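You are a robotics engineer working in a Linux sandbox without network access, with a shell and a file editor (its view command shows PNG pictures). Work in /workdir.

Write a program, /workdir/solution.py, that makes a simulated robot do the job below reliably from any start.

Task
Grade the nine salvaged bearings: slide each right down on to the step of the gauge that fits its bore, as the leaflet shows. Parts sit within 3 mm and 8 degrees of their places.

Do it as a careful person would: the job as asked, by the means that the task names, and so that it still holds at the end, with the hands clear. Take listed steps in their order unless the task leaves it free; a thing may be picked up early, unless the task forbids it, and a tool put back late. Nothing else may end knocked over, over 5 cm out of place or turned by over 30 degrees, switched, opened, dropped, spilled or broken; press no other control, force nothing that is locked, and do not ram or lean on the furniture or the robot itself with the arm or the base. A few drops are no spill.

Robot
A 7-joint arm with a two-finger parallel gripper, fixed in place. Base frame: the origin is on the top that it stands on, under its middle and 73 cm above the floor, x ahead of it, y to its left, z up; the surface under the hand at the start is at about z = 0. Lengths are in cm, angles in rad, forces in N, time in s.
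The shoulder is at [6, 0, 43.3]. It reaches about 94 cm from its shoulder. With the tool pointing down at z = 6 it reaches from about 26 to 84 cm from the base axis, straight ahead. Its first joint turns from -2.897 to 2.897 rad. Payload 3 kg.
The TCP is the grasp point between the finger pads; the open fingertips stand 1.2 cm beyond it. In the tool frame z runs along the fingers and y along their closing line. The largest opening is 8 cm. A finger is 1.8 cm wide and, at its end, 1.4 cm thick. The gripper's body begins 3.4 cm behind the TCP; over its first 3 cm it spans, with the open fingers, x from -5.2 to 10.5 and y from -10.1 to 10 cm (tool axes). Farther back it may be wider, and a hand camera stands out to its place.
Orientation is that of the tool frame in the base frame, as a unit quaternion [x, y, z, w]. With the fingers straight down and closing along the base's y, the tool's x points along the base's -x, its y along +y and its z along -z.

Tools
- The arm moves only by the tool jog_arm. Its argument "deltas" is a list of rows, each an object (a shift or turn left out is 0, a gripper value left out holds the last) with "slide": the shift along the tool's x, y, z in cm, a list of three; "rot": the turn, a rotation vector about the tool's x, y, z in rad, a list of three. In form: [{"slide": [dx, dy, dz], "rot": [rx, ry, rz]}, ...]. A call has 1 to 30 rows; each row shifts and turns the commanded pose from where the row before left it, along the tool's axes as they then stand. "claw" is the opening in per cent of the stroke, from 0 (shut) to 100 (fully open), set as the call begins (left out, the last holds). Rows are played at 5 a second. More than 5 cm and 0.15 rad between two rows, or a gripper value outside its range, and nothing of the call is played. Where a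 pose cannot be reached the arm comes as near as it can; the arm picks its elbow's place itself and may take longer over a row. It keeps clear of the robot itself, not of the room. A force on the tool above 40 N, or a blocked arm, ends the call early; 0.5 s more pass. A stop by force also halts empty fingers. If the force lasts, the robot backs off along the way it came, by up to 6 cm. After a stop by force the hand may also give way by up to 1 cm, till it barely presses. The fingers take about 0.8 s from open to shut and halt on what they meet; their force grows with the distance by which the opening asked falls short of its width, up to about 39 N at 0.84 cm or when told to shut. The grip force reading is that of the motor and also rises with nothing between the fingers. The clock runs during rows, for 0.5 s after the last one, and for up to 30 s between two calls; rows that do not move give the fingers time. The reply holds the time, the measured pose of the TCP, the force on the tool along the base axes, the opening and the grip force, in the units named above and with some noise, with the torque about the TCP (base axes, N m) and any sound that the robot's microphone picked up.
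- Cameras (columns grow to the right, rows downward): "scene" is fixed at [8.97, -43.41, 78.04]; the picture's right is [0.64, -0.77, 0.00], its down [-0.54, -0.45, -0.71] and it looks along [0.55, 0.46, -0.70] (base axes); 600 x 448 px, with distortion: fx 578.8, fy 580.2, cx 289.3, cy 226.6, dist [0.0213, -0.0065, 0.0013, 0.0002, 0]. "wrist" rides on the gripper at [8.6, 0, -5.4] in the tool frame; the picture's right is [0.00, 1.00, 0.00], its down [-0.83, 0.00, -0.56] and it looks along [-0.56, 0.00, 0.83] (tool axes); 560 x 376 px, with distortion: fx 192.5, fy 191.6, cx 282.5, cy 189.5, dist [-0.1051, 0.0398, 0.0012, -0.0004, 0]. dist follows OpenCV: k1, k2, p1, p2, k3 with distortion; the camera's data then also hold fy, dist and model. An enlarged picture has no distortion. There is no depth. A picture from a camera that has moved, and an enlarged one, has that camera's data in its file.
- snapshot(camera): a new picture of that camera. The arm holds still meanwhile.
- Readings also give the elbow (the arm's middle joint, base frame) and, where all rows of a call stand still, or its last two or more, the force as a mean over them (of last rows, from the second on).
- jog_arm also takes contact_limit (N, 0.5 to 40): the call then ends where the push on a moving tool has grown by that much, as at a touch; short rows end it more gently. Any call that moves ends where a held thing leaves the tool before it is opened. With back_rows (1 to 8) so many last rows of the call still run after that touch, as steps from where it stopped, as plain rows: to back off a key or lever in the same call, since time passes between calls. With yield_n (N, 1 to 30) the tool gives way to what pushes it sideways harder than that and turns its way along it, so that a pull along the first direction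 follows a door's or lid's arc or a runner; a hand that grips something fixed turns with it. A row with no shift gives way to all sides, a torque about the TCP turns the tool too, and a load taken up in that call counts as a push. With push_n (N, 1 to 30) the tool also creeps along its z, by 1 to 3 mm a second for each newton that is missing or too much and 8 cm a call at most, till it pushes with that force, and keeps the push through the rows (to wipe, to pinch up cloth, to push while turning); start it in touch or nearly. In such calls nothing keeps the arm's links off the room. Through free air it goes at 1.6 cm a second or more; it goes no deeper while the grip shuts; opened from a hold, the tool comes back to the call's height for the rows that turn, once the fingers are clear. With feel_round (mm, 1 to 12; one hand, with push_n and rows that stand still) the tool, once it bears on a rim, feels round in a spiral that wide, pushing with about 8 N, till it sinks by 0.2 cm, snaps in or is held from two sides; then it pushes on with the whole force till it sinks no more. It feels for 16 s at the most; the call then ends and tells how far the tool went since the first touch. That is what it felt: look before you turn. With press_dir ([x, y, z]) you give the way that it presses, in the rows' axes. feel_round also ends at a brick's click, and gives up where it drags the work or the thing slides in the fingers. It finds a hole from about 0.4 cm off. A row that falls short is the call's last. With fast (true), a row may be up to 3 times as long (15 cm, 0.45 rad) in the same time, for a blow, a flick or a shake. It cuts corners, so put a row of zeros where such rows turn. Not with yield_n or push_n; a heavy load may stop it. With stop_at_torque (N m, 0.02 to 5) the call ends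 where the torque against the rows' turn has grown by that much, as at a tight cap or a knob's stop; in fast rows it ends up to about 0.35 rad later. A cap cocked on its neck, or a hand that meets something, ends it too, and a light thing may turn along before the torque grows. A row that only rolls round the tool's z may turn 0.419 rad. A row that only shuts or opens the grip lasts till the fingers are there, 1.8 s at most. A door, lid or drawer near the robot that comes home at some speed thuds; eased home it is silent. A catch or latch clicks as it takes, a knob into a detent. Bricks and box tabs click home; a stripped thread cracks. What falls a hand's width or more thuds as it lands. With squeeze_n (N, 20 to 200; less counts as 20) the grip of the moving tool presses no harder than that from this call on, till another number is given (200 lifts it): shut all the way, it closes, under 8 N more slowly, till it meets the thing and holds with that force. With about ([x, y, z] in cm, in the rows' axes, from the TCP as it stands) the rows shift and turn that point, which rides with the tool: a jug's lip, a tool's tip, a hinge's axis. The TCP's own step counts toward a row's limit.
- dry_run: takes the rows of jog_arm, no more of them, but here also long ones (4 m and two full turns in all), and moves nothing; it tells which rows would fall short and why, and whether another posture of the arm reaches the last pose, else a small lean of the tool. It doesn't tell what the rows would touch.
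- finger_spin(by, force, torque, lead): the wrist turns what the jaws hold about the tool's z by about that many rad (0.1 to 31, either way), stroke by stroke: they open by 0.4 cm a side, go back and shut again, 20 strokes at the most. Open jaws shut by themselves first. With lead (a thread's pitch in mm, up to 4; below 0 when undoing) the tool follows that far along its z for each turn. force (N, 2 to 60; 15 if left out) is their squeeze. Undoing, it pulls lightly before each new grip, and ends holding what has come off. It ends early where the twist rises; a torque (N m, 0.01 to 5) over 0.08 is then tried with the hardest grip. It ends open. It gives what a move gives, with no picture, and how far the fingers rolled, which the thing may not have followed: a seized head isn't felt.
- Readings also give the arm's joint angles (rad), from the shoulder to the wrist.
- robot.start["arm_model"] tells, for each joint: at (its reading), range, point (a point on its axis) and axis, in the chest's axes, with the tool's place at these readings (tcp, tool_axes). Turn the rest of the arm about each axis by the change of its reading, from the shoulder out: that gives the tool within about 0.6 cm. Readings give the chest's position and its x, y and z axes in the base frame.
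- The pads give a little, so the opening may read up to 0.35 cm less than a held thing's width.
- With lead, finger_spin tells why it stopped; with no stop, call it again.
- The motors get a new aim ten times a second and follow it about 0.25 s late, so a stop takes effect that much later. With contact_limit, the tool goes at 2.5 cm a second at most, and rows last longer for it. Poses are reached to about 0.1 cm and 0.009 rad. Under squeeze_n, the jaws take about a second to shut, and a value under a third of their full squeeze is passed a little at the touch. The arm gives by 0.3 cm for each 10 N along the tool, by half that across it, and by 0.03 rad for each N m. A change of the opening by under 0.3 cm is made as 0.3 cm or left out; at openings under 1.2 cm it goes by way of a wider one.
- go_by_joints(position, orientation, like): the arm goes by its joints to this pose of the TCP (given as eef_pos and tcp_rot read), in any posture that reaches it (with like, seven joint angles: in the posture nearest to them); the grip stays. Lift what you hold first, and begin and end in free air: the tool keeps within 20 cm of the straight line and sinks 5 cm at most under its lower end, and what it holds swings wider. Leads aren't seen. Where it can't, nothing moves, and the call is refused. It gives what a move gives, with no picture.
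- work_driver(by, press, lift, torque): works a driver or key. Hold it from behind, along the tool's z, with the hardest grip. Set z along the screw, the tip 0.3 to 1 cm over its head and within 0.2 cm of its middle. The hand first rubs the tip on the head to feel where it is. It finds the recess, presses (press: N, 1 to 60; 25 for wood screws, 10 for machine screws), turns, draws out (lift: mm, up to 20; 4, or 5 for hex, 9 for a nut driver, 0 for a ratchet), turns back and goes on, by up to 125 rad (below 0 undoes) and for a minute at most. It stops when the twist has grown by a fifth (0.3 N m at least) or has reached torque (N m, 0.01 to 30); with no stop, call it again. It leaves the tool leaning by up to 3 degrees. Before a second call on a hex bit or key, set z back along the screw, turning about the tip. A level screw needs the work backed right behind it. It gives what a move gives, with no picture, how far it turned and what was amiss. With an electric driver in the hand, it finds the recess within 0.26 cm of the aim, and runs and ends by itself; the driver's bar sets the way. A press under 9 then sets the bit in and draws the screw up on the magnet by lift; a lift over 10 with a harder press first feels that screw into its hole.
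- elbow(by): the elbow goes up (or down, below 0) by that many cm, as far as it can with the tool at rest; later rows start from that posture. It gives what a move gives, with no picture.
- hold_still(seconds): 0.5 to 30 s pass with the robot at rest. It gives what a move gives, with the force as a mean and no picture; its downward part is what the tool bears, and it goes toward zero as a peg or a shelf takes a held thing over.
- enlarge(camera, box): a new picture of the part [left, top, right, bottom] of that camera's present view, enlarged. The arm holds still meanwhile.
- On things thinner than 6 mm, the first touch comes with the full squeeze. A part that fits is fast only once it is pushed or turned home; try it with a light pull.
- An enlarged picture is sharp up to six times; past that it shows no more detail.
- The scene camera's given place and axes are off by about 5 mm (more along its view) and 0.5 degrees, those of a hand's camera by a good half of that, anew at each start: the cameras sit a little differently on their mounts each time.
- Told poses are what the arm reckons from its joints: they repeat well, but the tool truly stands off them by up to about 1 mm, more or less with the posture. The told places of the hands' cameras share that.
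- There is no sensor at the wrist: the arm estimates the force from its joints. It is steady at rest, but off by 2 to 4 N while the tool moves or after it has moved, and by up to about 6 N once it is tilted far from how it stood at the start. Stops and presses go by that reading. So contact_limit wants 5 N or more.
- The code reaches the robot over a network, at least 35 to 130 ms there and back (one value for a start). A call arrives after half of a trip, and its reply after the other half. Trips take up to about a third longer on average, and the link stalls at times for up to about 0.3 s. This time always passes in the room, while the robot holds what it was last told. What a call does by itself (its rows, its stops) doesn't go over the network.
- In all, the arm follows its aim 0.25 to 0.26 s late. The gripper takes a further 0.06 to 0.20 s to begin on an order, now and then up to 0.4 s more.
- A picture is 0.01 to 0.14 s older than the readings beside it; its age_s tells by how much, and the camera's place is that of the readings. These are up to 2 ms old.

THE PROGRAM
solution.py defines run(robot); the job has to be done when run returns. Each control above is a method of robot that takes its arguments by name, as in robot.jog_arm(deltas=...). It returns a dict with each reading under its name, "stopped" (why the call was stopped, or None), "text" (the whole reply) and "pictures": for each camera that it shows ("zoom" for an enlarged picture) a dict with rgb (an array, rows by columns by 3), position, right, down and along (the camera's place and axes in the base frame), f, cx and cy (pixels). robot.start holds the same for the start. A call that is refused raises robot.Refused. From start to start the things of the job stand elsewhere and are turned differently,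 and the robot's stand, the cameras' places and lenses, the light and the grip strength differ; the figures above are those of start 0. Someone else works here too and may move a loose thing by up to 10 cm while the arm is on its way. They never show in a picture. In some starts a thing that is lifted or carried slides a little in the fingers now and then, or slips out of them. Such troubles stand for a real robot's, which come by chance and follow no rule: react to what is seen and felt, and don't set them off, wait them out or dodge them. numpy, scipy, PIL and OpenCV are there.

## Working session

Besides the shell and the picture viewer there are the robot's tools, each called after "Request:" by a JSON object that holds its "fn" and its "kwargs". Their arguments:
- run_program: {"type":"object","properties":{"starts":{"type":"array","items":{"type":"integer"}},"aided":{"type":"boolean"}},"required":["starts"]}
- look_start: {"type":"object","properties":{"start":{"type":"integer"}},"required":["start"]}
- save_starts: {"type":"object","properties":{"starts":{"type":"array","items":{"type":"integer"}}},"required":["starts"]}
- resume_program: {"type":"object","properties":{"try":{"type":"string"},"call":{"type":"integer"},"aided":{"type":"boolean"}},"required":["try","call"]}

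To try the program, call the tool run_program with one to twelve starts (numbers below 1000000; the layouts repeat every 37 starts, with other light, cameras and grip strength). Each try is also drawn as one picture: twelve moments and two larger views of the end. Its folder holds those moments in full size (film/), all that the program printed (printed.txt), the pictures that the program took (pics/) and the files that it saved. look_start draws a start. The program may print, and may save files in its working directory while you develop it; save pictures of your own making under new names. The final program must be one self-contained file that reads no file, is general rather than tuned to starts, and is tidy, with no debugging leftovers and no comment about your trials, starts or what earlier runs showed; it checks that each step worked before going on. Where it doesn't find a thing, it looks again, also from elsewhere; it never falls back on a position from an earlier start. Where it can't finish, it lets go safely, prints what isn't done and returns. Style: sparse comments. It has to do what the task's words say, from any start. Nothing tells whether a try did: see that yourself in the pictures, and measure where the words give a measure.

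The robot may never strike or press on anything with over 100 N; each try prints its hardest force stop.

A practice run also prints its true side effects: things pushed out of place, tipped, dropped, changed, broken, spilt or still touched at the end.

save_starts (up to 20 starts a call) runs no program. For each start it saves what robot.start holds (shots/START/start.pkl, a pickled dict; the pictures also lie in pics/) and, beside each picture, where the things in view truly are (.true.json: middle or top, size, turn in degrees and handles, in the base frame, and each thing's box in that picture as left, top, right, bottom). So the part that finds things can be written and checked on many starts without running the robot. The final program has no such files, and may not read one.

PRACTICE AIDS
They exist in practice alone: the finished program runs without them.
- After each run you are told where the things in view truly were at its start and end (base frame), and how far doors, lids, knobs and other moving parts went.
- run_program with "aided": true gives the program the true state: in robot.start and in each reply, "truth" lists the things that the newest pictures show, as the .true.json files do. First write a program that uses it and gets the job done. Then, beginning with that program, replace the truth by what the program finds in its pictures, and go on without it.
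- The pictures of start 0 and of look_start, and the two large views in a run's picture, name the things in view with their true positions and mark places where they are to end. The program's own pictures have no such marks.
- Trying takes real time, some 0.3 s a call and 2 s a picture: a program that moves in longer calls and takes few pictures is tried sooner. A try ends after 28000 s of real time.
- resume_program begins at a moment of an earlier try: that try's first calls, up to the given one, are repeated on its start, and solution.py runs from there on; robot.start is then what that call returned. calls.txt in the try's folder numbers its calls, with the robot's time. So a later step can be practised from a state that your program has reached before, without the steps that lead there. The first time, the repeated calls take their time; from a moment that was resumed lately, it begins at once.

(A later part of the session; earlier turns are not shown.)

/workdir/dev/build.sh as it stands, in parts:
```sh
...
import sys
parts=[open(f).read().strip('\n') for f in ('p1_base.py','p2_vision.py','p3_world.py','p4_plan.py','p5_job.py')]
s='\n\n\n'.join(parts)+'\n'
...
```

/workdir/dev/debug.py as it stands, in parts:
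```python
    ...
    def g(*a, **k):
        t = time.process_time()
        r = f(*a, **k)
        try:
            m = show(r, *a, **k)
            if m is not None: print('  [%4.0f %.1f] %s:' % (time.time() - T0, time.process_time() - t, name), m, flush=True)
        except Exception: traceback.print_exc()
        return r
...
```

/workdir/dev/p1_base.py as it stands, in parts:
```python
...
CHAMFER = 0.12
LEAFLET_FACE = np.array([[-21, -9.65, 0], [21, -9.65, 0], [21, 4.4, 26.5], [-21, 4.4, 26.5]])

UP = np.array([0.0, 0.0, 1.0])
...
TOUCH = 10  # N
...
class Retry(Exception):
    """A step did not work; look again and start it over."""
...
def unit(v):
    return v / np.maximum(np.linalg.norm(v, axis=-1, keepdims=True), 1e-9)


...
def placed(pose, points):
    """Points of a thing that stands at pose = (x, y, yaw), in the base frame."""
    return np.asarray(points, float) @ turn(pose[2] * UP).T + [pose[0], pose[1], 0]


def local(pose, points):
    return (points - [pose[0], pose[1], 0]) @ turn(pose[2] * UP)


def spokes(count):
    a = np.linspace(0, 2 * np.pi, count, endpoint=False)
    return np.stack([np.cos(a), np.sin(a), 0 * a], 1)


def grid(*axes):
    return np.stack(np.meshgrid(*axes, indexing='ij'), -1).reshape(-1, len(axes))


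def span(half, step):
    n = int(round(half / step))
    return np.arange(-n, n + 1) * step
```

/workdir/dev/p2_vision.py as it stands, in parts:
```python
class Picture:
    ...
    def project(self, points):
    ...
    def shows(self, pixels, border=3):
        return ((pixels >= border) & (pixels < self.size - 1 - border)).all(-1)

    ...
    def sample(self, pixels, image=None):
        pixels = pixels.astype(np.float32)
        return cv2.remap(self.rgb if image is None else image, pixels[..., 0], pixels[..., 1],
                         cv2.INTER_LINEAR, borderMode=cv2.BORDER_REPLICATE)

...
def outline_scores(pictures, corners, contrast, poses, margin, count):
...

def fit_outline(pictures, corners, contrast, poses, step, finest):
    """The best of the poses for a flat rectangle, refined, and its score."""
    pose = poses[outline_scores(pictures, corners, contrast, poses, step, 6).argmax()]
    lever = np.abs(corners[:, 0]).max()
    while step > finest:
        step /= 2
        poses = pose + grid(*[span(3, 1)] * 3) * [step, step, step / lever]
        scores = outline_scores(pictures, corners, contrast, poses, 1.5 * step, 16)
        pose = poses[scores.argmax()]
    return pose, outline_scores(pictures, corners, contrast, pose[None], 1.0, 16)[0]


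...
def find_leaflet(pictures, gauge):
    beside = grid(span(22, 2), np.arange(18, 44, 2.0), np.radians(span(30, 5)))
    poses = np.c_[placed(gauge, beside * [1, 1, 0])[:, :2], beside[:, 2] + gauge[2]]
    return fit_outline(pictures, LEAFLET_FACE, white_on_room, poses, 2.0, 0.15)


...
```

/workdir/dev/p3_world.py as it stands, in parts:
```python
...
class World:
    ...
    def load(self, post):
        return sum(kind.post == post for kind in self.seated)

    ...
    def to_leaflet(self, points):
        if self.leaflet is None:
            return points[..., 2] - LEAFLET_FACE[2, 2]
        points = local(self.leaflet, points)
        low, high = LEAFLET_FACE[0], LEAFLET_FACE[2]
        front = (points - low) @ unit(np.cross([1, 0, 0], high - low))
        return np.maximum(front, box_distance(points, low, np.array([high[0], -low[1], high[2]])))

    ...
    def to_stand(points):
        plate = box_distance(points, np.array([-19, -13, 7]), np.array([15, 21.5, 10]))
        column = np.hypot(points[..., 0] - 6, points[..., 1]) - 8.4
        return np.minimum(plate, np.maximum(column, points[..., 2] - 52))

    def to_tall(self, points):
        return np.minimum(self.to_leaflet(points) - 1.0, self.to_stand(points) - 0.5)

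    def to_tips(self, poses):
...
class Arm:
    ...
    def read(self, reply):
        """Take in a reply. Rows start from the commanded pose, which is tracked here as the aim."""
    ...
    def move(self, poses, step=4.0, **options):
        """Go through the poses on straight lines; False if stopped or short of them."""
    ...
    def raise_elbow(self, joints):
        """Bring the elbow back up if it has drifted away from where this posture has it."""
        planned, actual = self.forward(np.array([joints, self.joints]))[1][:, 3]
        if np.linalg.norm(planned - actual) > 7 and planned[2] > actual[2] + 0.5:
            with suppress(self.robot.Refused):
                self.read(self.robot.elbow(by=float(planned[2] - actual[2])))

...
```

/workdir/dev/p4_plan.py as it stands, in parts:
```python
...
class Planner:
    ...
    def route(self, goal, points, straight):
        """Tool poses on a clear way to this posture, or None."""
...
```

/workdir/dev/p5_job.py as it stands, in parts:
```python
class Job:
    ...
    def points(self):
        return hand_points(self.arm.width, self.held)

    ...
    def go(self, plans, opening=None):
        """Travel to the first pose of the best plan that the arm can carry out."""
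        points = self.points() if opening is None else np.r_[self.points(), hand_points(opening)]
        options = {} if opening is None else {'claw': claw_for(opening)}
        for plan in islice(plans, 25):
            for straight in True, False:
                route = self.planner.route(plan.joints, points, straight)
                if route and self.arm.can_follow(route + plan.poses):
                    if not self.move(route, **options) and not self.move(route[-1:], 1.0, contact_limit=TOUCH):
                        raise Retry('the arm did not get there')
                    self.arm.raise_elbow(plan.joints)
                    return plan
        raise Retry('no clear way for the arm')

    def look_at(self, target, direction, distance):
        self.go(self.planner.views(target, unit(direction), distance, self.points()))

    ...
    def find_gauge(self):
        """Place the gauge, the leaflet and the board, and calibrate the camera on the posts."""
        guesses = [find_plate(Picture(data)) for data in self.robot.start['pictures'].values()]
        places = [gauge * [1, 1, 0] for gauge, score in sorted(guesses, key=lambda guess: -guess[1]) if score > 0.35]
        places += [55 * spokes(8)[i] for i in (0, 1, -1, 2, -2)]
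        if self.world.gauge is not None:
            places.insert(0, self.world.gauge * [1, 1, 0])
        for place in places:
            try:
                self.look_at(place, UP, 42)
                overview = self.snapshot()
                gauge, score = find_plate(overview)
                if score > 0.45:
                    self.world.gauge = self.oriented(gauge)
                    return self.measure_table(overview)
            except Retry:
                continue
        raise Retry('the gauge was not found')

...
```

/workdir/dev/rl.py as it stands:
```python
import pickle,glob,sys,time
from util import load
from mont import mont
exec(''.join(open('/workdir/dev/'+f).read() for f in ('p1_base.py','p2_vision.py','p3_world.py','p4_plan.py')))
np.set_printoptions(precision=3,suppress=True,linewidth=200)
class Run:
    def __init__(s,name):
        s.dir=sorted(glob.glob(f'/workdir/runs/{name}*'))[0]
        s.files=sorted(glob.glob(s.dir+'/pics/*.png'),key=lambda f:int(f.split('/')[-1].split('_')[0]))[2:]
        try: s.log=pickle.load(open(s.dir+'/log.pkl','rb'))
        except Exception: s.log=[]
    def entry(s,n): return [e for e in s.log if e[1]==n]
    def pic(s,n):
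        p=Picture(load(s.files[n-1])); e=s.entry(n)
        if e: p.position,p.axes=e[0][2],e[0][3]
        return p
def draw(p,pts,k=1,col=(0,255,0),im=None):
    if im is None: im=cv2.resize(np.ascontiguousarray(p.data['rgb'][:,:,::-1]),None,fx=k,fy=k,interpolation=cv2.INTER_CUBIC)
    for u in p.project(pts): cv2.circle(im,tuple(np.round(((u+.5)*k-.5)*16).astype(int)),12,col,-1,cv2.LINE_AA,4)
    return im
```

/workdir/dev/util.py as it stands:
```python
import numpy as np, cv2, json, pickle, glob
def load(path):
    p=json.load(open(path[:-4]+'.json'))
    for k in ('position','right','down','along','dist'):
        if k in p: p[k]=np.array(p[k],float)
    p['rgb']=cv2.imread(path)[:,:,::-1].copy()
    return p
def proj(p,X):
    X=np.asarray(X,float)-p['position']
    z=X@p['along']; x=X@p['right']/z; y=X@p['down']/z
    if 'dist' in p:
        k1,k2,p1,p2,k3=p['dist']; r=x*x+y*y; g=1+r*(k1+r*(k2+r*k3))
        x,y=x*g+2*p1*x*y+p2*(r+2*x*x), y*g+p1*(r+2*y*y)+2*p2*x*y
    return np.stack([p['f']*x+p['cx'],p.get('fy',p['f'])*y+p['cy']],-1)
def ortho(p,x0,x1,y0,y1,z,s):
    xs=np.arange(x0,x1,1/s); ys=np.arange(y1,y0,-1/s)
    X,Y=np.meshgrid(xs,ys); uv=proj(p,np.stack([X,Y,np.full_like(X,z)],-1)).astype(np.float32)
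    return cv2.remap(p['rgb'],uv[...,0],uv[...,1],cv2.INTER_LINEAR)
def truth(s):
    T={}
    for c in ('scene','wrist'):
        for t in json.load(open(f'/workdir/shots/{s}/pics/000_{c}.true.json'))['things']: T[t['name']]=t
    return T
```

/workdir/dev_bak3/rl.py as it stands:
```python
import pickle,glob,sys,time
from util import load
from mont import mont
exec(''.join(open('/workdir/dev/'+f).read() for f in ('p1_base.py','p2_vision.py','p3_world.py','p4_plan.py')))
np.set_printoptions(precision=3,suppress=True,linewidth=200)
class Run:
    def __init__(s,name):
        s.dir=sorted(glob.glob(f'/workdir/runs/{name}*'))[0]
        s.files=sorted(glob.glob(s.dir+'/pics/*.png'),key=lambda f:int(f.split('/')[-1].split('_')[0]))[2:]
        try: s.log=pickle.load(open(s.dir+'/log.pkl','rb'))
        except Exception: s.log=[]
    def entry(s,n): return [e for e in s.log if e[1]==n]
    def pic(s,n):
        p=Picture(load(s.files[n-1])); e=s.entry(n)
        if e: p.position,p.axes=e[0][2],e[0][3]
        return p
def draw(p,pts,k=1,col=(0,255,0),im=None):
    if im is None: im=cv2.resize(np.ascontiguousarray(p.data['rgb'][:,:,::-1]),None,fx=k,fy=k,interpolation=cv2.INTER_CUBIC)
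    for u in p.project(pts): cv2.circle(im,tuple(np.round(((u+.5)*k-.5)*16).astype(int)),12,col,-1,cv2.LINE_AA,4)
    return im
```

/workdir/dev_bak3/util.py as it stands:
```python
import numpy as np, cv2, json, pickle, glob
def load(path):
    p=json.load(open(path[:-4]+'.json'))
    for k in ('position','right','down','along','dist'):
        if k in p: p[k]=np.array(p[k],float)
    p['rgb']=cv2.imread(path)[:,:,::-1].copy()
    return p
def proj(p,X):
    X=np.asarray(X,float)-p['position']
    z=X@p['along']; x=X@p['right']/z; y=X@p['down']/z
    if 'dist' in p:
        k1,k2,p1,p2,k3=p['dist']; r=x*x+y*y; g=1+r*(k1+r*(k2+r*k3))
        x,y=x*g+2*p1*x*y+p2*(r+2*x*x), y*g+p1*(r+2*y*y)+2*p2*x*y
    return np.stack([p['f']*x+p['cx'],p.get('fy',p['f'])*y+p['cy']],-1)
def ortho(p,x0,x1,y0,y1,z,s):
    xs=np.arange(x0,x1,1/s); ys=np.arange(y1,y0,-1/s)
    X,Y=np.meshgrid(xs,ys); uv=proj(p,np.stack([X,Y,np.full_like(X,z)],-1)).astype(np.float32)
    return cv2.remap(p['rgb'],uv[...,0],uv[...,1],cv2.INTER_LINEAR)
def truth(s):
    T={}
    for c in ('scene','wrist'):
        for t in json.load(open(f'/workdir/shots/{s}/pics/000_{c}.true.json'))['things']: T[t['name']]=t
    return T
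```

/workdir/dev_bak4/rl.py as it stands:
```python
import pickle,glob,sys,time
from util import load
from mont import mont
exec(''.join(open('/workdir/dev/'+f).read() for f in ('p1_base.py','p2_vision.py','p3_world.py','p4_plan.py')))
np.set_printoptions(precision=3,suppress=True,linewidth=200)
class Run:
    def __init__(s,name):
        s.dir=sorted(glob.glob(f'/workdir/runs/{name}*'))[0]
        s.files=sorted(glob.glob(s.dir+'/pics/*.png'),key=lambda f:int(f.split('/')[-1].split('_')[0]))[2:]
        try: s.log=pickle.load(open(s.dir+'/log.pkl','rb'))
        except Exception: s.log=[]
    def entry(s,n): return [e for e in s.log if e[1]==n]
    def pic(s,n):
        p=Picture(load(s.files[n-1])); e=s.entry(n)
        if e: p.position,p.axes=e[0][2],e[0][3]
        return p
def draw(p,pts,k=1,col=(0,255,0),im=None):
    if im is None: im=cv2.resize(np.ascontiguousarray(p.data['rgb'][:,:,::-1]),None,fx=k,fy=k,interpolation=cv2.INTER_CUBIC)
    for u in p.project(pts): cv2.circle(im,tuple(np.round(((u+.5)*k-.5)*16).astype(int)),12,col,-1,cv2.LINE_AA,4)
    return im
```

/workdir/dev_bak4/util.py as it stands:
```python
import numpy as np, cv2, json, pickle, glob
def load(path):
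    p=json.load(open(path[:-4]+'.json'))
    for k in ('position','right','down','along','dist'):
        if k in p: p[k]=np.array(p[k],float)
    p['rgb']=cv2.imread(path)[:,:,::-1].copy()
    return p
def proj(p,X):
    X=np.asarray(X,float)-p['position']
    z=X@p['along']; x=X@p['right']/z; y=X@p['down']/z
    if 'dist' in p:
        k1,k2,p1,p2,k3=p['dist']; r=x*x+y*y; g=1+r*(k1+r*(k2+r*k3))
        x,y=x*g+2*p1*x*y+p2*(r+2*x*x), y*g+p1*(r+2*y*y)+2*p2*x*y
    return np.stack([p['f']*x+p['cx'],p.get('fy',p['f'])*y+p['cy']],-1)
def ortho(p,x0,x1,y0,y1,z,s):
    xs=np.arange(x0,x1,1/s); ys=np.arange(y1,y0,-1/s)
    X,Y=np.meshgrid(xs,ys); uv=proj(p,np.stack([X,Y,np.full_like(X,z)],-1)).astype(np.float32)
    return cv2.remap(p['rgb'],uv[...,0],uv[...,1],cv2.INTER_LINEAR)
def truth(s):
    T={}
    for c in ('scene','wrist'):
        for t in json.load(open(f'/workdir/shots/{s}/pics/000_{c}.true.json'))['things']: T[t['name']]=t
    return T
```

View /tmp/v.png

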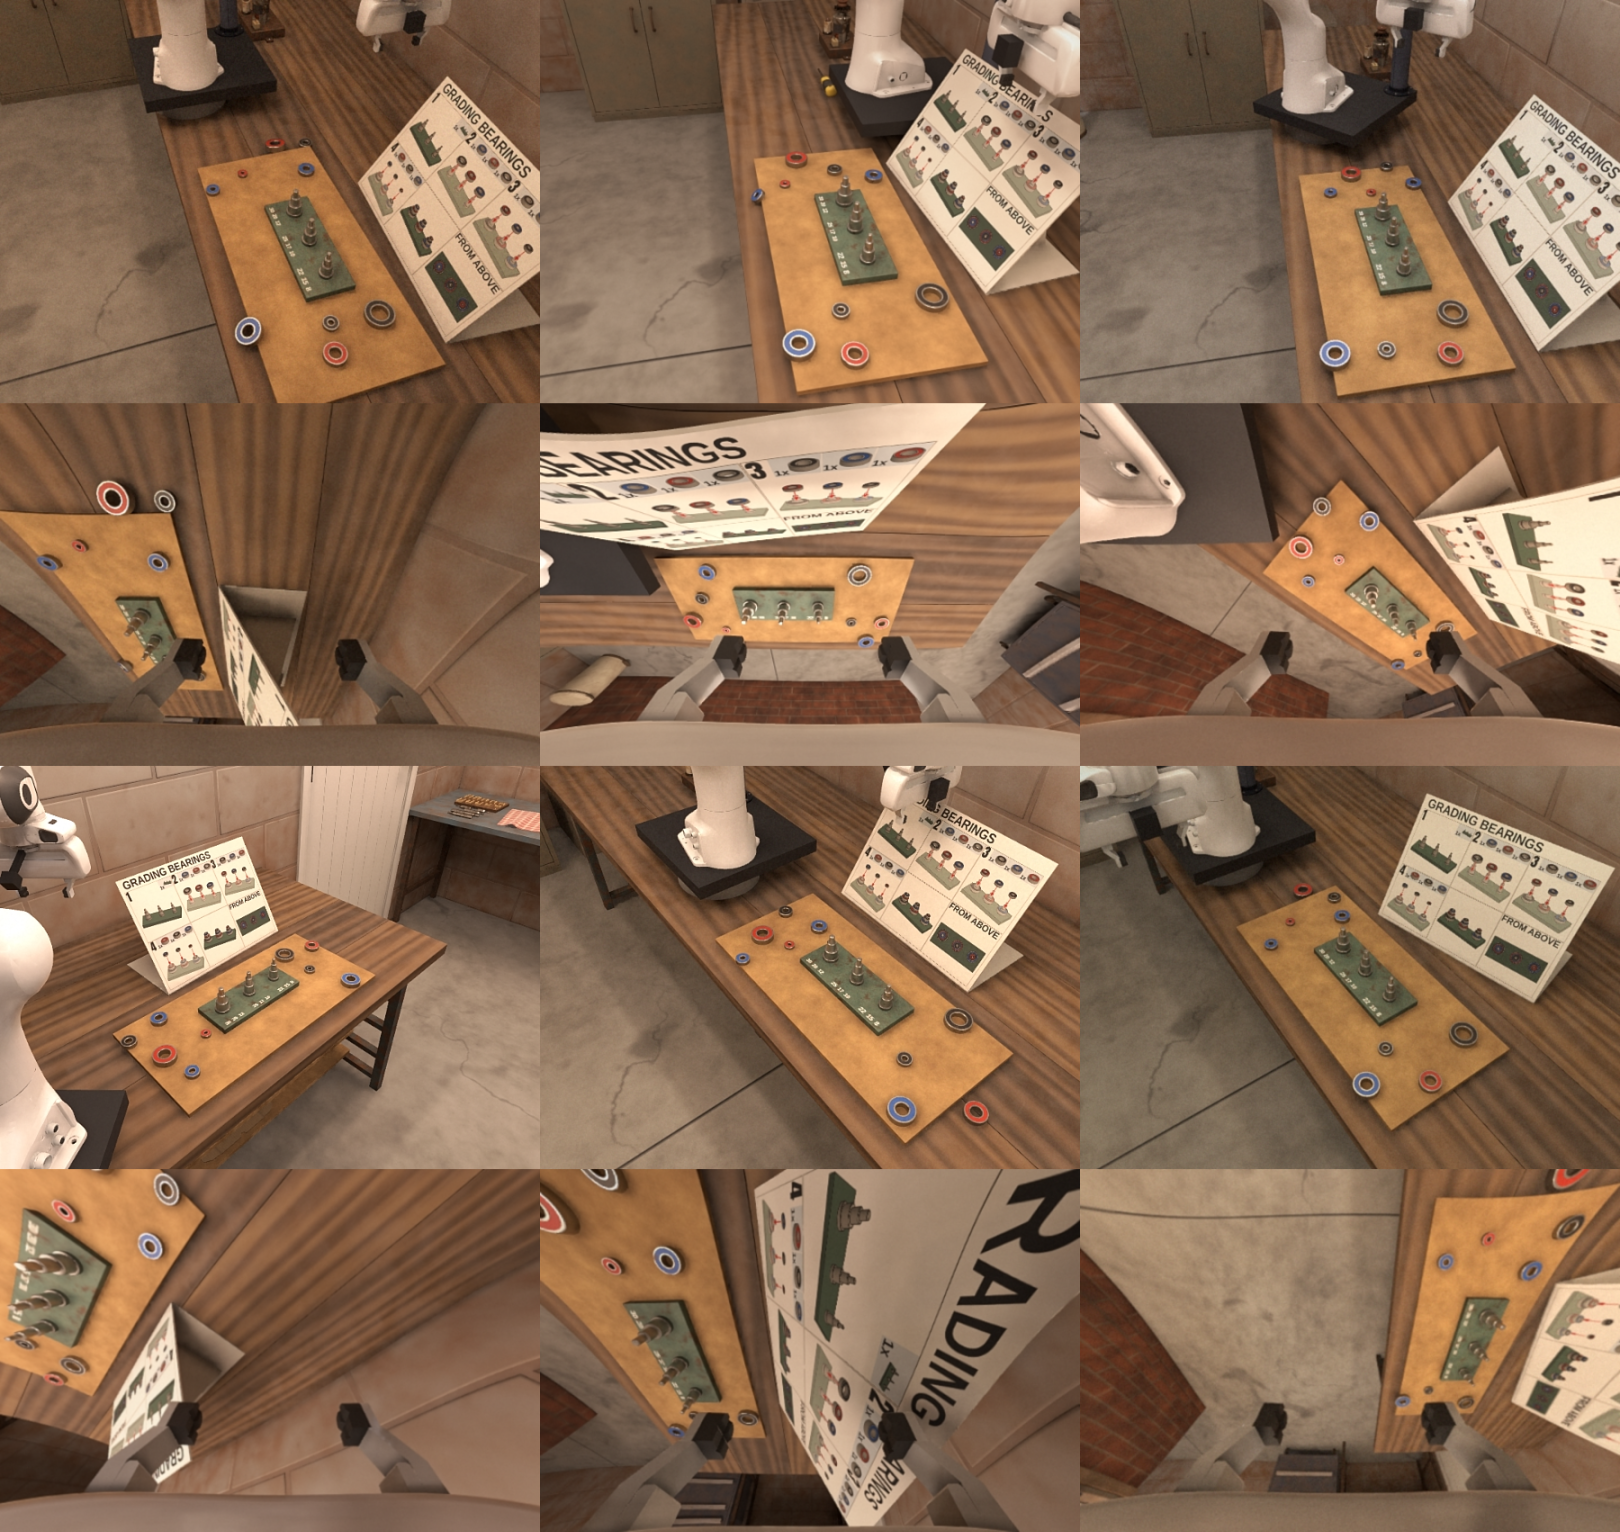

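```bash
cd /workdir/dev; cat t_plan.py | head -60; ls ../shots | tr '\n' ' '; python - <<'E'
exec(open('rl.py').read())
def back(p,px):
    r=p.axes@np.r_[(np.array(px)-p.centre)/p.focal,1]; return p.position-r*p.position[2]/r[2]
for s,board,pts in [('020_start47',[58,5,0],[(294,4),(594,171)]),('020_start43',[48.1,-33.9,-np.pi/4],[(135,(905-766)/.9),(300,(878-766)/.9)]),('020_start39',[63,10,0],[(430,45),(598,150)])]:
    p=Picture(load(f'/workdir/runs/{s}/pics/000_scene.png'))
    print(s,[local(board,back(p,x)) for x in pts])
E
```

```text
import pickle,time,sys,types
from util import truth
exec(''.join(open(f).read() for f in ('p1_base.py','p2_vision.py','p3_world.py','p4_plan.py')))
np.set_printoptions(precision=2,suppress=True,linewidth=200)
def setup(s):
    d=pickle.load(open(f'../shots/{s}/start.pkl','rb')); T=truth(s)
    arm=Arm(types.SimpleNamespace(start=d)); w=World()
    pose=lambda t: np.r_[t['centre'][:2],np.radians(t['yaw'])]
    if 'bearing gauge' in T: w.gauge=pose(T['bearing gauge'])
    else:
        g=find_plate(Picture(d['pictures']['scene']))[0]; g[2]=np.round(g[2]/(np.pi/4))*np.pi/4
        if np.cos(g[2])*g[0]+np.sin(g[2])*g[1]<0: g[2]+=np.pi
        w.gauge=g
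    w.board=np.r_[placed(w.gauge,[0,-1.5,0])[:2],w.gauge[2]]
    w.leaflet=pose(T['leaflet']) if 'leaflet' in T else find_leaflet([Picture(d['pictures']['scene'])],w.gauge)[0]
    for k in KINDS:
        t=T.get(k.name+' bearing')
        if t is None: print('   missing',k.name); continue
        c=np.array(t['centre']); n=UP
        if t['tilt']:
            l=local(w.board,c); e=np.abs(l[:2])-BOARD[:2]; o=np.zeros(3); o[e.argmax()]=np.sign(l[e.argmax()])
            a=np.radians(t['tilt']); n=turn(w.board[2]*UP)@o*np.sin(a)+UP*np.cos(a)
            c[2]=k.outer*np.sin(a)+k.width/2*np.cos(a)-0.02
        else: c[2]=t['foot_top_z'][0]+k.width/2
        w.loose[k]=w.settled(Ring(k,c+n*k.width/2,n,1))
    return arm,w,Planner(arm,w)
def rte(P,j,pts):
    r=P.route(j,pts,True)
    return (r,'S') if r else (P.route(j,pts,False),'j')
if __name__=='__main__':
  for s in map(int,sys.argv[1:]):
    arm,w,P=setup(s); print('start',s,'gauge',w.gauge)
    for k in KINDS:
        if k not in w.loose: continue
        r=w.loose[k]; t=time.time(); rt=None
        for n,g in enumerate(islice(P.grasps(r),25)):
            t1=time.time(); rt,m1=rte(P,g.joints,hand_points(opening_for(k)))
            if rt: break
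        if rt is None: print('  ',k.name,'NO GRASP',r.top,r.normal); del w.loose[k]; continue
        t2=time.time(); arm.joints=g.joints; del w.loose[k]
        if len(g.option)==5: print('  ',k.name,'SKEW',n,g.cost,np.degrees(g.option),g.poses[-1].axes[:,1]@r.normal,t1-t); w.seated.append(k); continue
        h=grasped(k,g.option[1]); rt2=None
        for n2,p in enumerate(islice(P.seatings(h),25)):
            t3=time.time(); rt2,m2=rte(P,p.joints,hand_points(2*k.outer,h)); t4=time.time()
            if rt2: break
        if rt2 is None: print('  ',k.name,'NO PLACE'); continue
        arm.joints=p.joints
        w.seated.append(k)
        path=np.array([local(w.board,x.position) for x in rt2])
        print('   %-12s'%k.name,r.top,'tilt %2.0f'%np.degrees(angle(r.normal,UP)),'grasp#%d %.1f'%(n,g.cost),np.degrees(g.option[:2]).round(),g.option[2],m1,len(rt),'| place#%d'%n2,('%.1f'%p.cost,round(np.degrees(p.option[0]-w.gauge[2])),float(p.option[1])),m2,len(rt2),'maxz %.0f miny %.0f'%(path[:,2].max(),path[:,1].min()),'t %.1f %.1f %.1f %.1f'%(t1-t,t2-t1,t3-t2,t4-t3),flush=True)
0 1 10 11 12 13 14 15 16 17 18 19 2 20 21 22 23 24 25 26 27 28 29 3 30 31 32 33 34 35 36 4 5 6 7 8 9 020_start47 [array([-85.278,  56.005,   0.   ]), array([19.686, 65.196,  0.   ])]
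020_start43 [array([ 2.062, 69.201,  0.   ]), array([54.115, 49.214,  0.   ])]
020_start39 [array([-77.823,  62.07 ,   0.   ]), array([-18.303,  74.498,   0.   ])]
```

```bash
cd /workdir/dev; cat t_mc.py; grep -h find_leaflet ../runs/0{17,18,19,20}_*/printed.txt | python3 -c "
import sys,re,numpy as np
E=[]
for i,l in enumerate(sys.stdin):
    m=re.search(r'ERR.*\[(.*)\]\)\), ([\d.]+)',l)
    if m: E.append([float(x) for x in m.group(1).split(',')]+[float(m.group(2))])
E=np.array(E); print(len(E)); print(np.percentile(np.hypot(E[:,0],E[:,1]),[50,90,99,100]),np.percentile(abs(E[:,2]),[50,90,99,100]),np.percentile(E[:,3],[0,1,10,50]))"; nproc
```

```text
from t_plan import *
import os
rng=np.random.default_rng(int(sys.argv[1])); T0=time.time()
while time.time()-T0<540:
    s=int(rng.integers(37))
    try: arm,w,P=setup(s)
    except Exception as e: continue
    ki=int(rng.choice([2,5,6,7,8])); k=KINDS[ki]
    if k not in w.loose: continue
    for o in KINDS[:ki]: w.loose.pop(o,None); w.seated.append(o)
    r0=w.loose.pop(k)
    for _ in range(200):
        d=rng.uniform(3,10)*spokes(360)[rng.integers(360)]
        p=r0.top*[1,1,0]+d; l=local(w.board,p); e=(np.abs(l[:2])-BOARD[:2])
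        if e.max()<-k.outer*0.3: z=BOARD[2]
        elif e.max()>k.outer: z=0
        else: continue
        r=Ring(k,p+(z+k.width)*UP,UP,1)
        gap=w.to_parts(underside(r)+0.3*UP).min()
        if gap>1.0 and w.to_tall(underside(r)).min()>1 and (gap<2.9 or rng.random()<0.1): break
    else: continue
    w.loose[k]=r; t=time.time()
    g=next(P.square_grasps(r),None)
    print(s,k.name,r.top,'loc',local(w.gauge,r.top)[:2],'gap %.1f'%gap,'NONE' if g is None else ('%.1f'%g.cost,np.degrees(g.option[:2]).round()),'%.0fs'%(time.time()-t),flush=True)
116
[ 0.31575307  0.97062927 61.35582302 62.63258736] [  0.71     2.71   155.9405 156.    ] [0.17  0.18  0.505 0.62 ]
2
```

```bash
cd /workdir/dev; python3 - <<'E'
import re,glob,numpy as np,json
out=[]
for d in sorted(glob.glob('/workdir/runs/01[6-9]_*')+glob.glob('/workdir/runs/020_*')):
    L=[l for l in open(d+'/printed.txt') if 'find_leaflet' in l][:2]
    if len(L)<2: continue
    m=re.search(r'ERR.*\[(.*)\]\)\), ([\d.]+)',L[1])
    if not m: continue
    e=[float(x) for x in m.group(1).split(',')]
    s=int(d.split('start')[1])%37
    from util import truth
    T=truth(s)
    if 'leaflet' not in T: continue
    a=np.radians(T['leaflet']['yaw']); n=-e[0]*np.sin(a)+e[1]*np.cos(a); al=e[0]*np.cos(a)+e[1]*np.sin(a)
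    out.append((n,al,e[2],abs(n)+21*abs(np.radians(e[2]))))
out=np.array(out); np.set_printoptions(precision=2,suppress=True)
print(len(out)); print(np.percentile(out,[0,10,50,90,100],axis=0))
E
```

```text
25
[[-0.1  -0.5  -2.6   0.09]
 [-0.   -0.26 -1.86  0.17]
 [ 0.11  0.   -0.55  0.25]
 [ 0.6   0.13  0.57  1.27]
 [ 0.71  0.27  1.51  1.56]]
```

```bash
cd /workdir/dev; cat > t_leaf.py <<'E'
from rl import *
import re
from util import truth
rows=[];ims=[]
for d in sorted(glob.glob('/workdir/runs/01[7-9]_*')+glob.glob('/workdir/runs/020_*')):
    txt=open(d+'/printed.txt').read().split('\n')
    L=[l for l in txt if 'find_leaflet' in l][:2]
    m=re.search(r'ERR.*\[(.*)\]\)\), ([\d.]+)',L[1])
    if not m: continue
    e=np.array([float(x) for x in m.group(1).split(',')])
    T=truth(int(d.split('start')[1])%37)
    if 'leaflet' not in T: continue
    true=np.r_[T['leaflet']['centre'][:2],np.radians(T['leaflet']['yaw'])]
    c=[l for l in txt if 'calibrate' in l][0]
    a=re.findall(r'array\(\[(.*?)\]\)',c); mount=np.r_[eval(a[0]),np.array(eval(a[1]))/1000]
    R=Run(d.split('/')[-1]); ps=[Picture(load(R.files[i]),mount) for i in (0,2)]
    est=true+e*[1,1,np.pi/180]
    rows.append((d,ps,true,est))
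    if abs(e[2])>1.4 and len(ims)<6:
        for p in ps:
            line=np.concatenate([np.linspace(a,b,30) for a,b in zip(LEAFLET_FACE,np.roll(LEAFLET_FACE,1,0))])
            im=draw(p,placed(true,line)); im=draw(p,placed(est,line),col=(0,0,255),im=im); ims.append(im)
        print(d,e,m.group(2))
pickle.dump([(d,[(p.data,p.position,p.axes) for p in ps],t,e) for d,ps,t,e in rows],open('/tmp/leaf.pkl','wb'))
cv2.imwrite('/tmp/v.png',np.vstack([np.hstack(ims[0::2]),np.hstack(ims[1::2])]))
E
python t_leaf.py
```

```text
/workdir/runs/018_start28 [0.36 0.6  1.51] 0.69
/workdir/runs/019_start42 [-0.38  0.67 -1.43] 0.55
/workdir/runs/020_start41 [-0.27  0.6  -2.6 ] 0.54
```

View /tmp/v.png

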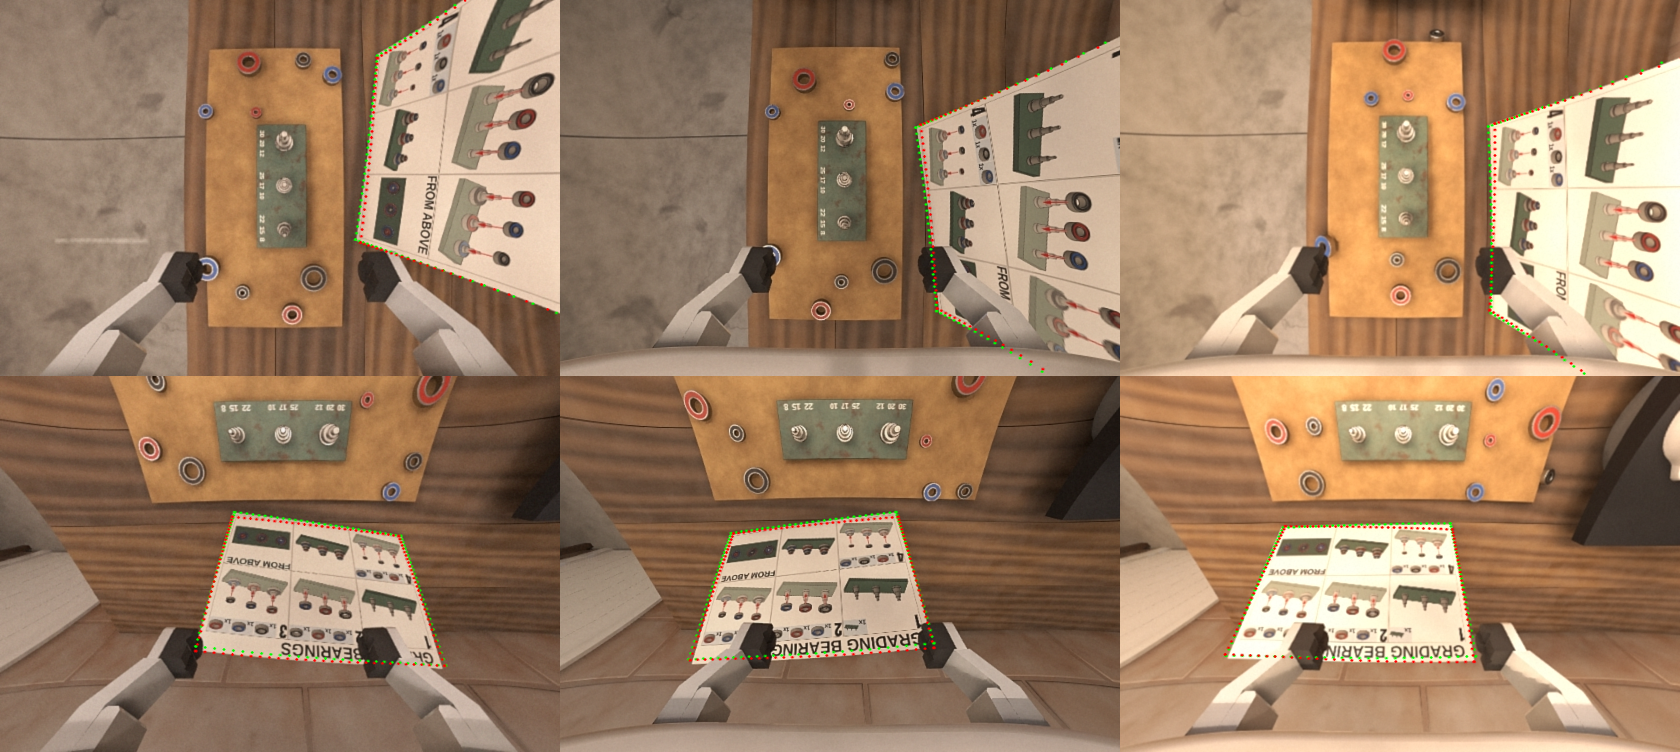

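```bash
cd /workdir/dev; cat > t_leaf2.py <<'E'
from rl import *
from util import truth
from scipy.optimize import minimize
print(truth(0)['leaflet'])
D=pickle.load(open('/tmp/leaf.pkl','rb'))
def pics(ps):
    out=[]
    for data,pos,ax in ps:
        p=Picture(data); p.position,p.axes=pos,ax; out.append(p)
    return out
D=[(d,pics(ps),t,e) for d,ps,t,e in D]
S=[(Picture(load(d+'/pics/000_scene.png')),t) for d,ps,t,e in D]
def face(x): return np.array([[-x[0],x[1],0],[x[0],x[1],0],[x[0],x[2],x[3]],[-x[0],x[2],x[3]]])
def side_offsets(F,items):
    res=[[] for _ in range(4)]
    for p,t in items:
        for i in range(4):
            a,b=F[i],F[(i+1)%4]; line=np.linspace(a,b,22)[1:-1]; inw=unit(F[(i+2)%4]-b)
            offs=np.arange(-2.5,2.51,0.1)
            pts=placed(t,line[None]+offs[:,None,None]*inw); px=p.project(pts)
            ok=p.shows(px).all(0)
            if ok.sum()<6: continue
            v=np.log(p.sample(px)[...,2]+5); g=np.median(np.gradient(v,axis=0)[:,ok],1)
            res[i].append(offs[g.argmax()])
    return [np.percentile(r,[15,50,85]).round(2) if r else None for r in res]
for name,items in ('over',[(ps[0],t) for d,ps,t,e in D]),('front',[(ps[1],t) for d,ps,t,e in D]),('scene',S):
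    print(name,side_offsets(LEAFLET_FACE,items))
E
python t_leaf2.py
```

```text
{'name': 'leaflet', 'centre': [53.0, 34.2, 13.3], 'size': [42.0, 19.3, 26.5], 'yaw': -6.0, 'tilt': 0, 'foot_top_z': [0.0, 26.5], 'box': [324, -50, 642, 322]}
over [array([-0.04,  0.  ,  0.1 ]), array([-0.3, -0.1,  0. ]), None, array([-0.3, -0.1,  0. ])]
front [array([-0.24, -0.2 ,  0.04]), array([-0.2, -0.1,  0.1]), array([-0.7, -0.7, -0.6]), array([-0.1,  0. ,  0.2])]
scene [array([-0.18,  0.5 ,  1.18]), array([-1.1, -0.3,  0.3]), array([-1.44, -0.9 , -0.46]), array([-0.64,  0.1 ,  0.7 ])]
```

```bash
cd /workdir/dev; cat >> t_leaf2.py <<'E'
for yt in 4.4,5.2,5.7,6.1:
    F=face([21,-9.65,yt,26.5]); LEAFLET_FACE[:]=F
    print(yt,[side_offsets(F,items) for items in ([(ps[0],t) for d,ps,t,e in D],[(ps[1],t) for d,ps,t,e in D])])
    out=[]
    for d,ps,t,e in D:
        g=np.r_[placed(t,[0,-28,0])[:2],t[2]]
        est,sc=find_leaflet(ps,g); l=local(t,np.r_[est[:2],0]); out.append((l[1],l[0],np.degrees(est[2]-t[2]),sc))
    print(np.percentile(out,[0,10,50,90,100],axis=0).round(2))
E
python t_leaf2.py | tail -24
```

```text
4.4 [[array([-0.04,  0.  ,  0.1 ]), array([-0.3, -0.1,  0. ]), None, array([-0.3, -0.1,  0. ])], [array([-0.24, -0.2 ,  0.04]), array([-0.2, -0.1,  0.1]), array([-0.7, -0.7, -0.6]), array([-0.1,  0. ,  0.2])]]
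[[-0.14 -0.49 -2.73  0.5 ]
 [ 0.   -0.35 -2.23  0.54]
 [ 0.12  0.   -0.34  0.66]
 [ 0.61  0.14  0.43  0.73]
 [ 0.81  0.39  1.93  0.78]]
5.2 [[array([-0.1,  0. ,  0.1]), array([-0.34, -0.1 , -0.06]), None, array([-0.5, -0.3, -0.2])], [array([-0.2, -0.1,  0. ]), array([-0.4, -0.3, -0.1]), array([-0.24, -0.2 , -0.1 ]), array([-0.3, -0.1,  0. ])]]
[[ -0.18  -5.19 -18.4    0.21]
 [ -0.14  -0.15  -0.87   0.61]
 [  0.01  -0.01  -0.12   0.66]
 [  0.13   0.13   0.57   0.75]
 [  3.42   0.23   0.57   0.76]]
5.7 [[array([-0.1,  0. ,  0.1]), array([-0.4, -0.2, -0.1]), None, array([-0.6, -0.4, -0.2])], [array([-0.24, -0.1 ,  0.  ]), array([-0.6, -0.4, -0.3]), array([0. , 0.1, 0.2]), array([-0.44, -0.3 , -0.16])]]
[[-0.39 -0.38 -1.36  0.51]
 [-0.34 -0.16 -0.66  0.61]
 [-0.22 -0.   -0.12  0.65]
 [-0.11  0.13  0.43  0.74]
 [ 0.03  0.24  0.91  0.75]]
6.1 [[array([-0.1,  0. ,  0.1]), array([-0.5, -0.3, -0.1]), None, array([-0.64, -0.4 , -0.3 ])], [array([-0.2, -0.1,  0. ]), array([-0.64, -0.5 , -0.4 ]), array([0.3, 0.3, 0.4]), array([-0.6, -0.3, -0.2])]]
[[-0.84 -0.44 -2.05  0.5 ]
 [-0.73 -0.27 -1.55  0.55]
 [-0.55 -0.08 -0.12  0.63]
 [-0.34  0.28  1.25  0.7 ]
 [-0.23  0.34  1.25  0.74]]
```

```bash
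cd /workdir/dev; python - <<'E'
def sub(f,a,b,n=1):
    s=open(f).read(); assert s.count(a)==n,(f,a,s.count(a)); open(f,'w').write(s.replace(a,b))
sub('p1_base.py','[21, 4.4, 26.5], [-21, 4.4, 26.5]','[21, 5.4, 26.5], [-21, 5.4, 26.5]')
sub('p2_vision.py','''def fit_outline(pictures, corners, contrast, poses, step, finest):
    """The best of the poses for a flat rectangle, refined, and its score."""
    pose = poses[outline_scores(pictures, corners, contrast, poses, step, 6).argmax()]
    lever = np.abs(corners[:, 0]).max()
    while step > finest:
        step /= 2
        poses = pose + grid(*[span(3, 1)] * 3) * [step, step, step / lever]
        scores = outline_scores(pictures, corners, contrast, poses, 1.5 * step, 16)
        pose = poses[scores.argmax()]
    return pose, outline_scores(pictures, corners, contrast, pose[None], 1.0, 16)[0]
''','''def fit_outline(pictures, corners, contrast, poses, step, finest):
    """The pose of a flat rectangle, refined from the best of these, and its score."""
    scores = partial(outline_scores, pictures, corners, contrast)
    moves = grid(*[span(3, 1)] * 3) / [1, 1, np.abs(corners[:, 0]).max()]
    best = poses[scores(poses, step, 8).argsort()[-NBEST:]]
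    while step > finest:
        step /= 2
        best = np.array([tries[scores(tries, 1.5 * step, 16).argmax()] for tries in best[:, None] + step * moves])
    return max(zip(best, scores(best, 1.0, 16)), key=lambda fit: fit[1])
''')
E
cat > t_leaf3.py <<'E'
from rl import *
D=pickle.load(open('/tmp/leaf.pkl','rb'))
def pics(ps):
    out=[]
    for data,pos,ax in ps:
        p=Picture(data); p.position,p.axes=pos,ax; out.append(p)
    return out
D=[(d,pics(ps),t,e) for d,ps,t,e in D]
for NBEST in 1,6:
    rng=np.random.default_rng(0); out=[]; t0=time.time()
    for d,ps,t,e in D*6:
        g=np.r_[placed(t,[rng.uniform(-8,8),rng.uniform(-32,-25),0])[:2],t[2]+rng.uniform(-.2,.2)]
        est,sc=find_leaflet(ps,g); l=local(t,np.r_[est[:2],0]); out.append((l[1],l[0],np.degrees(est[2]-t[2]),sc))
    out=np.array(out); print(NBEST,'gross',(abs(out[:,:2]).max(1)>1.5).sum(),len(out),(time.time()-t0)/len(out)); print(np.percentile(out,[0,10,50,90,100],axis=0).round(2))
E
python t_leaf3.py
```

```text
Traceback (most recent call last):
  File "/workdir/dev/t_leaf3.py", line 13, in <module>
    est,sc=find_leaflet(ps,g); l=local(t,np.r_[est[:2],0]); out.append((l[1],l[0],np.degrees(est[2]-t[2]),sc))
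           ~~~~~~~~~~~~^^^^^^
  File "<string>", line 287, in find_leaflet
  File "<string>", line 256, in fit_outline
NameError: name 'NBEST' is not defined
```

```bash
cd /workdir/dev; sed -i 's/^for NBEST in 1,6:/import rl\nfor NBEST in 1,6:\n    rl.NBEST=NBEST/' t_leaf3.py; python t_leaf3.py
```

```text
1 gross 0 150 0.2783618879318237
[[-0.26 -0.41 -1.55  0.54]
 [-0.2  -0.17 -0.69  0.6 ]
 [-0.07 -0.01 -0.    0.66]
 [ 0.06  0.15  0.59  0.74]
 [ 0.13  0.26  0.9   0.76]]
6 gross 0 150 0.5990036694208781
[[-0.26 -0.34 -1.55  0.54]
 [-0.23 -0.15 -0.68  0.61]
 [-0.1   0.01  0.03  0.67]
 [ 0.05  0.18  0.57  0.75]
 [ 0.11  0.27  0.93  0.76]]
```

```bash
cd /workdir/dev; python - <<'E'
def sub(f,a,b,n=1):
    s=open(f).read(); assert s.count(a)==n,(f,a,s.count(a)); open(f,'w').write(s.replace(a,b))
sub('p2_vision.py','-NBEST:','-5:')
sub('p3_world.py','''    def to_tall(self, points):
        return np.minimum(self.to_leaflet(points) - 1.0, self.to_stand(points) - 0.5)
''','''    def to_back(self, points):
        """Distance to the unmapped space behind the leaflet, where the wall is."""
        if self.leaflet is None:
            return np.inf
        back = local(self.gauge, self.leaflet * [1, 1, 0])[1]
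        return abs(back) + 14 - np.sign(back) * local(self.gauge, points)[..., 1]

    def to_tall(self, points):
        leaflet = self.to_leaflet(points) - np.clip(0.15 * points[..., 2], 0.3, 1.0)
        return np.minimum(np.minimum(leaflet, self.to_back(points)), self.to_stand(points) - 0.5)
''')
j='p5_job.py'
sub(j,'''                    if not self.move(route, **options) and not self.move(route[-1:], 1.0, contact_limit=TOUCH):
                        raise Retry('the arm did not get there')
                    self.arm.raise_elbow(plan.joints)
                    return plan
        raise Retry('no clear way for the arm')
''','''                    self.follow(route, **options)
                    self.arm.raise_elbow(plan.joints)
                    return plan
        raise Retry('no clear way for the arm')

    def follow(self, route, **options):
        if not self.move(route, **options):
            near = np.linalg.norm(route[-1].position - self.arm.pose.position) < 2
            if not (near and self.move(route[-1:], 1.0, contact_limit=TOUCH)):
                raise Retry('the arm did not get there')
''')
sub(j,'''        places += [55 * spokes(8)[i] for i in (0, 1, -1, 2, -2)]
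        if self.world.gauge is not None:
            places.insert(0, self.world.gauge * [1, 1, 0])
        for place in places:
            try:
                self.look_at(place, UP, 42)
''','''        if self.world.gauge is not None:
            places.insert(0, self.world.gauge * [1, 1, 0])
        around = [(55 * out, UP - 0.6 * out) for out in spokes(10)[[0, 1, -1, 2, -2]]]
        for view in [(place, UP) for place in places] + around:
            try:
                self.look_at(*view, 42)
''')
E
cat t_coarse.py; grep -n "def find_gauge" -A24 p5_job.py
```

```text
import pickle,time,sys
from util import truth
exec(open('p1_base.py').read()+open('p2_vision.py').read())
np.set_printoptions(precision=2,suppress=True)
def err(pose,t,per=360):
    if t is None: return np.r_[pose[:2],np.degrees(pose[2])]
    return np.r_[pose[:2]-t['centre'][:2],(np.degrees(pose[2])-t['yaw']+per/2)%per-per/2]
for s in map(int,sys.argv[1:]):
    d=pickle.load(open(f'../shots/{s}/start.pkl','rb')); T=truth(s%37); P=[Picture(d['pictures'][c]) for c in ('scene','wrist')]
    t=time.time(); G=[find_plate(p) for p in P]; g=max(G,key=lambda g:g[1])[0]
    L=find_leaflet(P[:1],g)
    print(s,*[f"{err(p,T.get('bearing gauge'),180) if p is not None else None} {sc:.2f} |" for p,sc in G],'leaf',err(L[0],T.get('leaflet')),'%.2f'%L[1],'%.1fs'%(time.time()-t))
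69:    def find_gauge(self):
70-        """Place the gauge, the leaflet and the board, and calibrate the camera on the posts."""
71-        guesses = [find_plate(Picture(data)) for data in self.robot.start['pictures'].values()]
72-        places = [gauge * [1, 1, 0] for gauge, score in sorted(guesses, key=lambda guess: -guess[1]) if score > 0.35]
73-        if self.world.gauge is not None:
74-            places.insert(0, self.world.gauge * [1, 1, 0])
75-        around = [(55 * out, UP - 0.6 * out) for out in spokes(10)[[0, 1, -1, 2, -2]]]
76-        for view in [(place, UP) for place in places] + around:
77-            try:
78-                self.look_at(*view, 42)
79-                overview = self.snapshot()
80-                gauge, score = find_plate(overview)
81-                if score > 0.45:
82-                    self.world.gauge = self.oriented(gauge)
83-                    return self.measure_table(overview)
84-            except Retry:
85-                continue
86-        raise Retry('the gauge was not found')
87-
88-    def oriented(self, gauge):
89-        """The plate's pose or its half turn, whichever has the posts in their order."""
90-        turned = gauge + [0, 0, np.pi]
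91-        picture = self.zoom(placed(gauge, [0, 0, 7]), 11)
92-        scores = [sum(locate_post(picture, post, self.world.load(post), placed(pose, POST_PLACES[post]), 1.0, 0.3)[1]
93-                      for post in (0, 2)) for pose in (gauge, turned)]
```

```bash
cd /workdir/dev; python - <<'E'
def sub(f,a,b,n=1):
    s=open(f).read(); assert s.count(a)==n,(f,a,s.count(a)); open(f,'w').write(s.replace(a,b))
j='p5_job.py'
sub(j,'''        around = [(55 * out, UP - 0.6 * out) for out in spokes(10)[[0, 1, -1, 2, -2]]]
        for view in [(place, UP) for place in places] + around:
            try:
                self.look_at(*view, 42)
''','''        around = [(55 * out, UP - 0.6 * out, 48) for out in spokes(10)[[0, 1, -1, 2, -2]]]
        for view in [(place, UP, 42) for place in places] + around:
            try:
                self.look_at(*view)
''')
E
export OMP_NUM_THREADS=1 OPENBLAS_NUM_THREADS=1
(timeout 560 python t_plan.py $(seq 0 17) > /tmp/plan_a.txt 2>&1 &) ; timeout 560 python t_plan.py $(seq 18 36) > /tmp/plan_b.txt 2>&1; sleep 5; grep -c start /tmp/plan_?.txt; grep -hE "NO |SKEW|Error|grasp#[1-9]|place#[1-9]" /tmp/plan_?.txt | cut -c1-200; cat /tmp/plan_?.txt | grep -oE "grasp#[0-9]+ [0-9.]+" | awk '{print $2}' | sort -n | awk '{a[NR]=$1} END{print NR,a[int(NR/2)],a[int(NR*.9)],a[NR]}'
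```

```text
/tmp/plan_a.txt:12
/tmp/plan_b.txt:13
   medium black SKEW 2 3.7665020994374325 [75.  45.   0.   0.  -7.5] 0.2267138087867931 20.850196838378906
213 1.1 2.0 4.3
```

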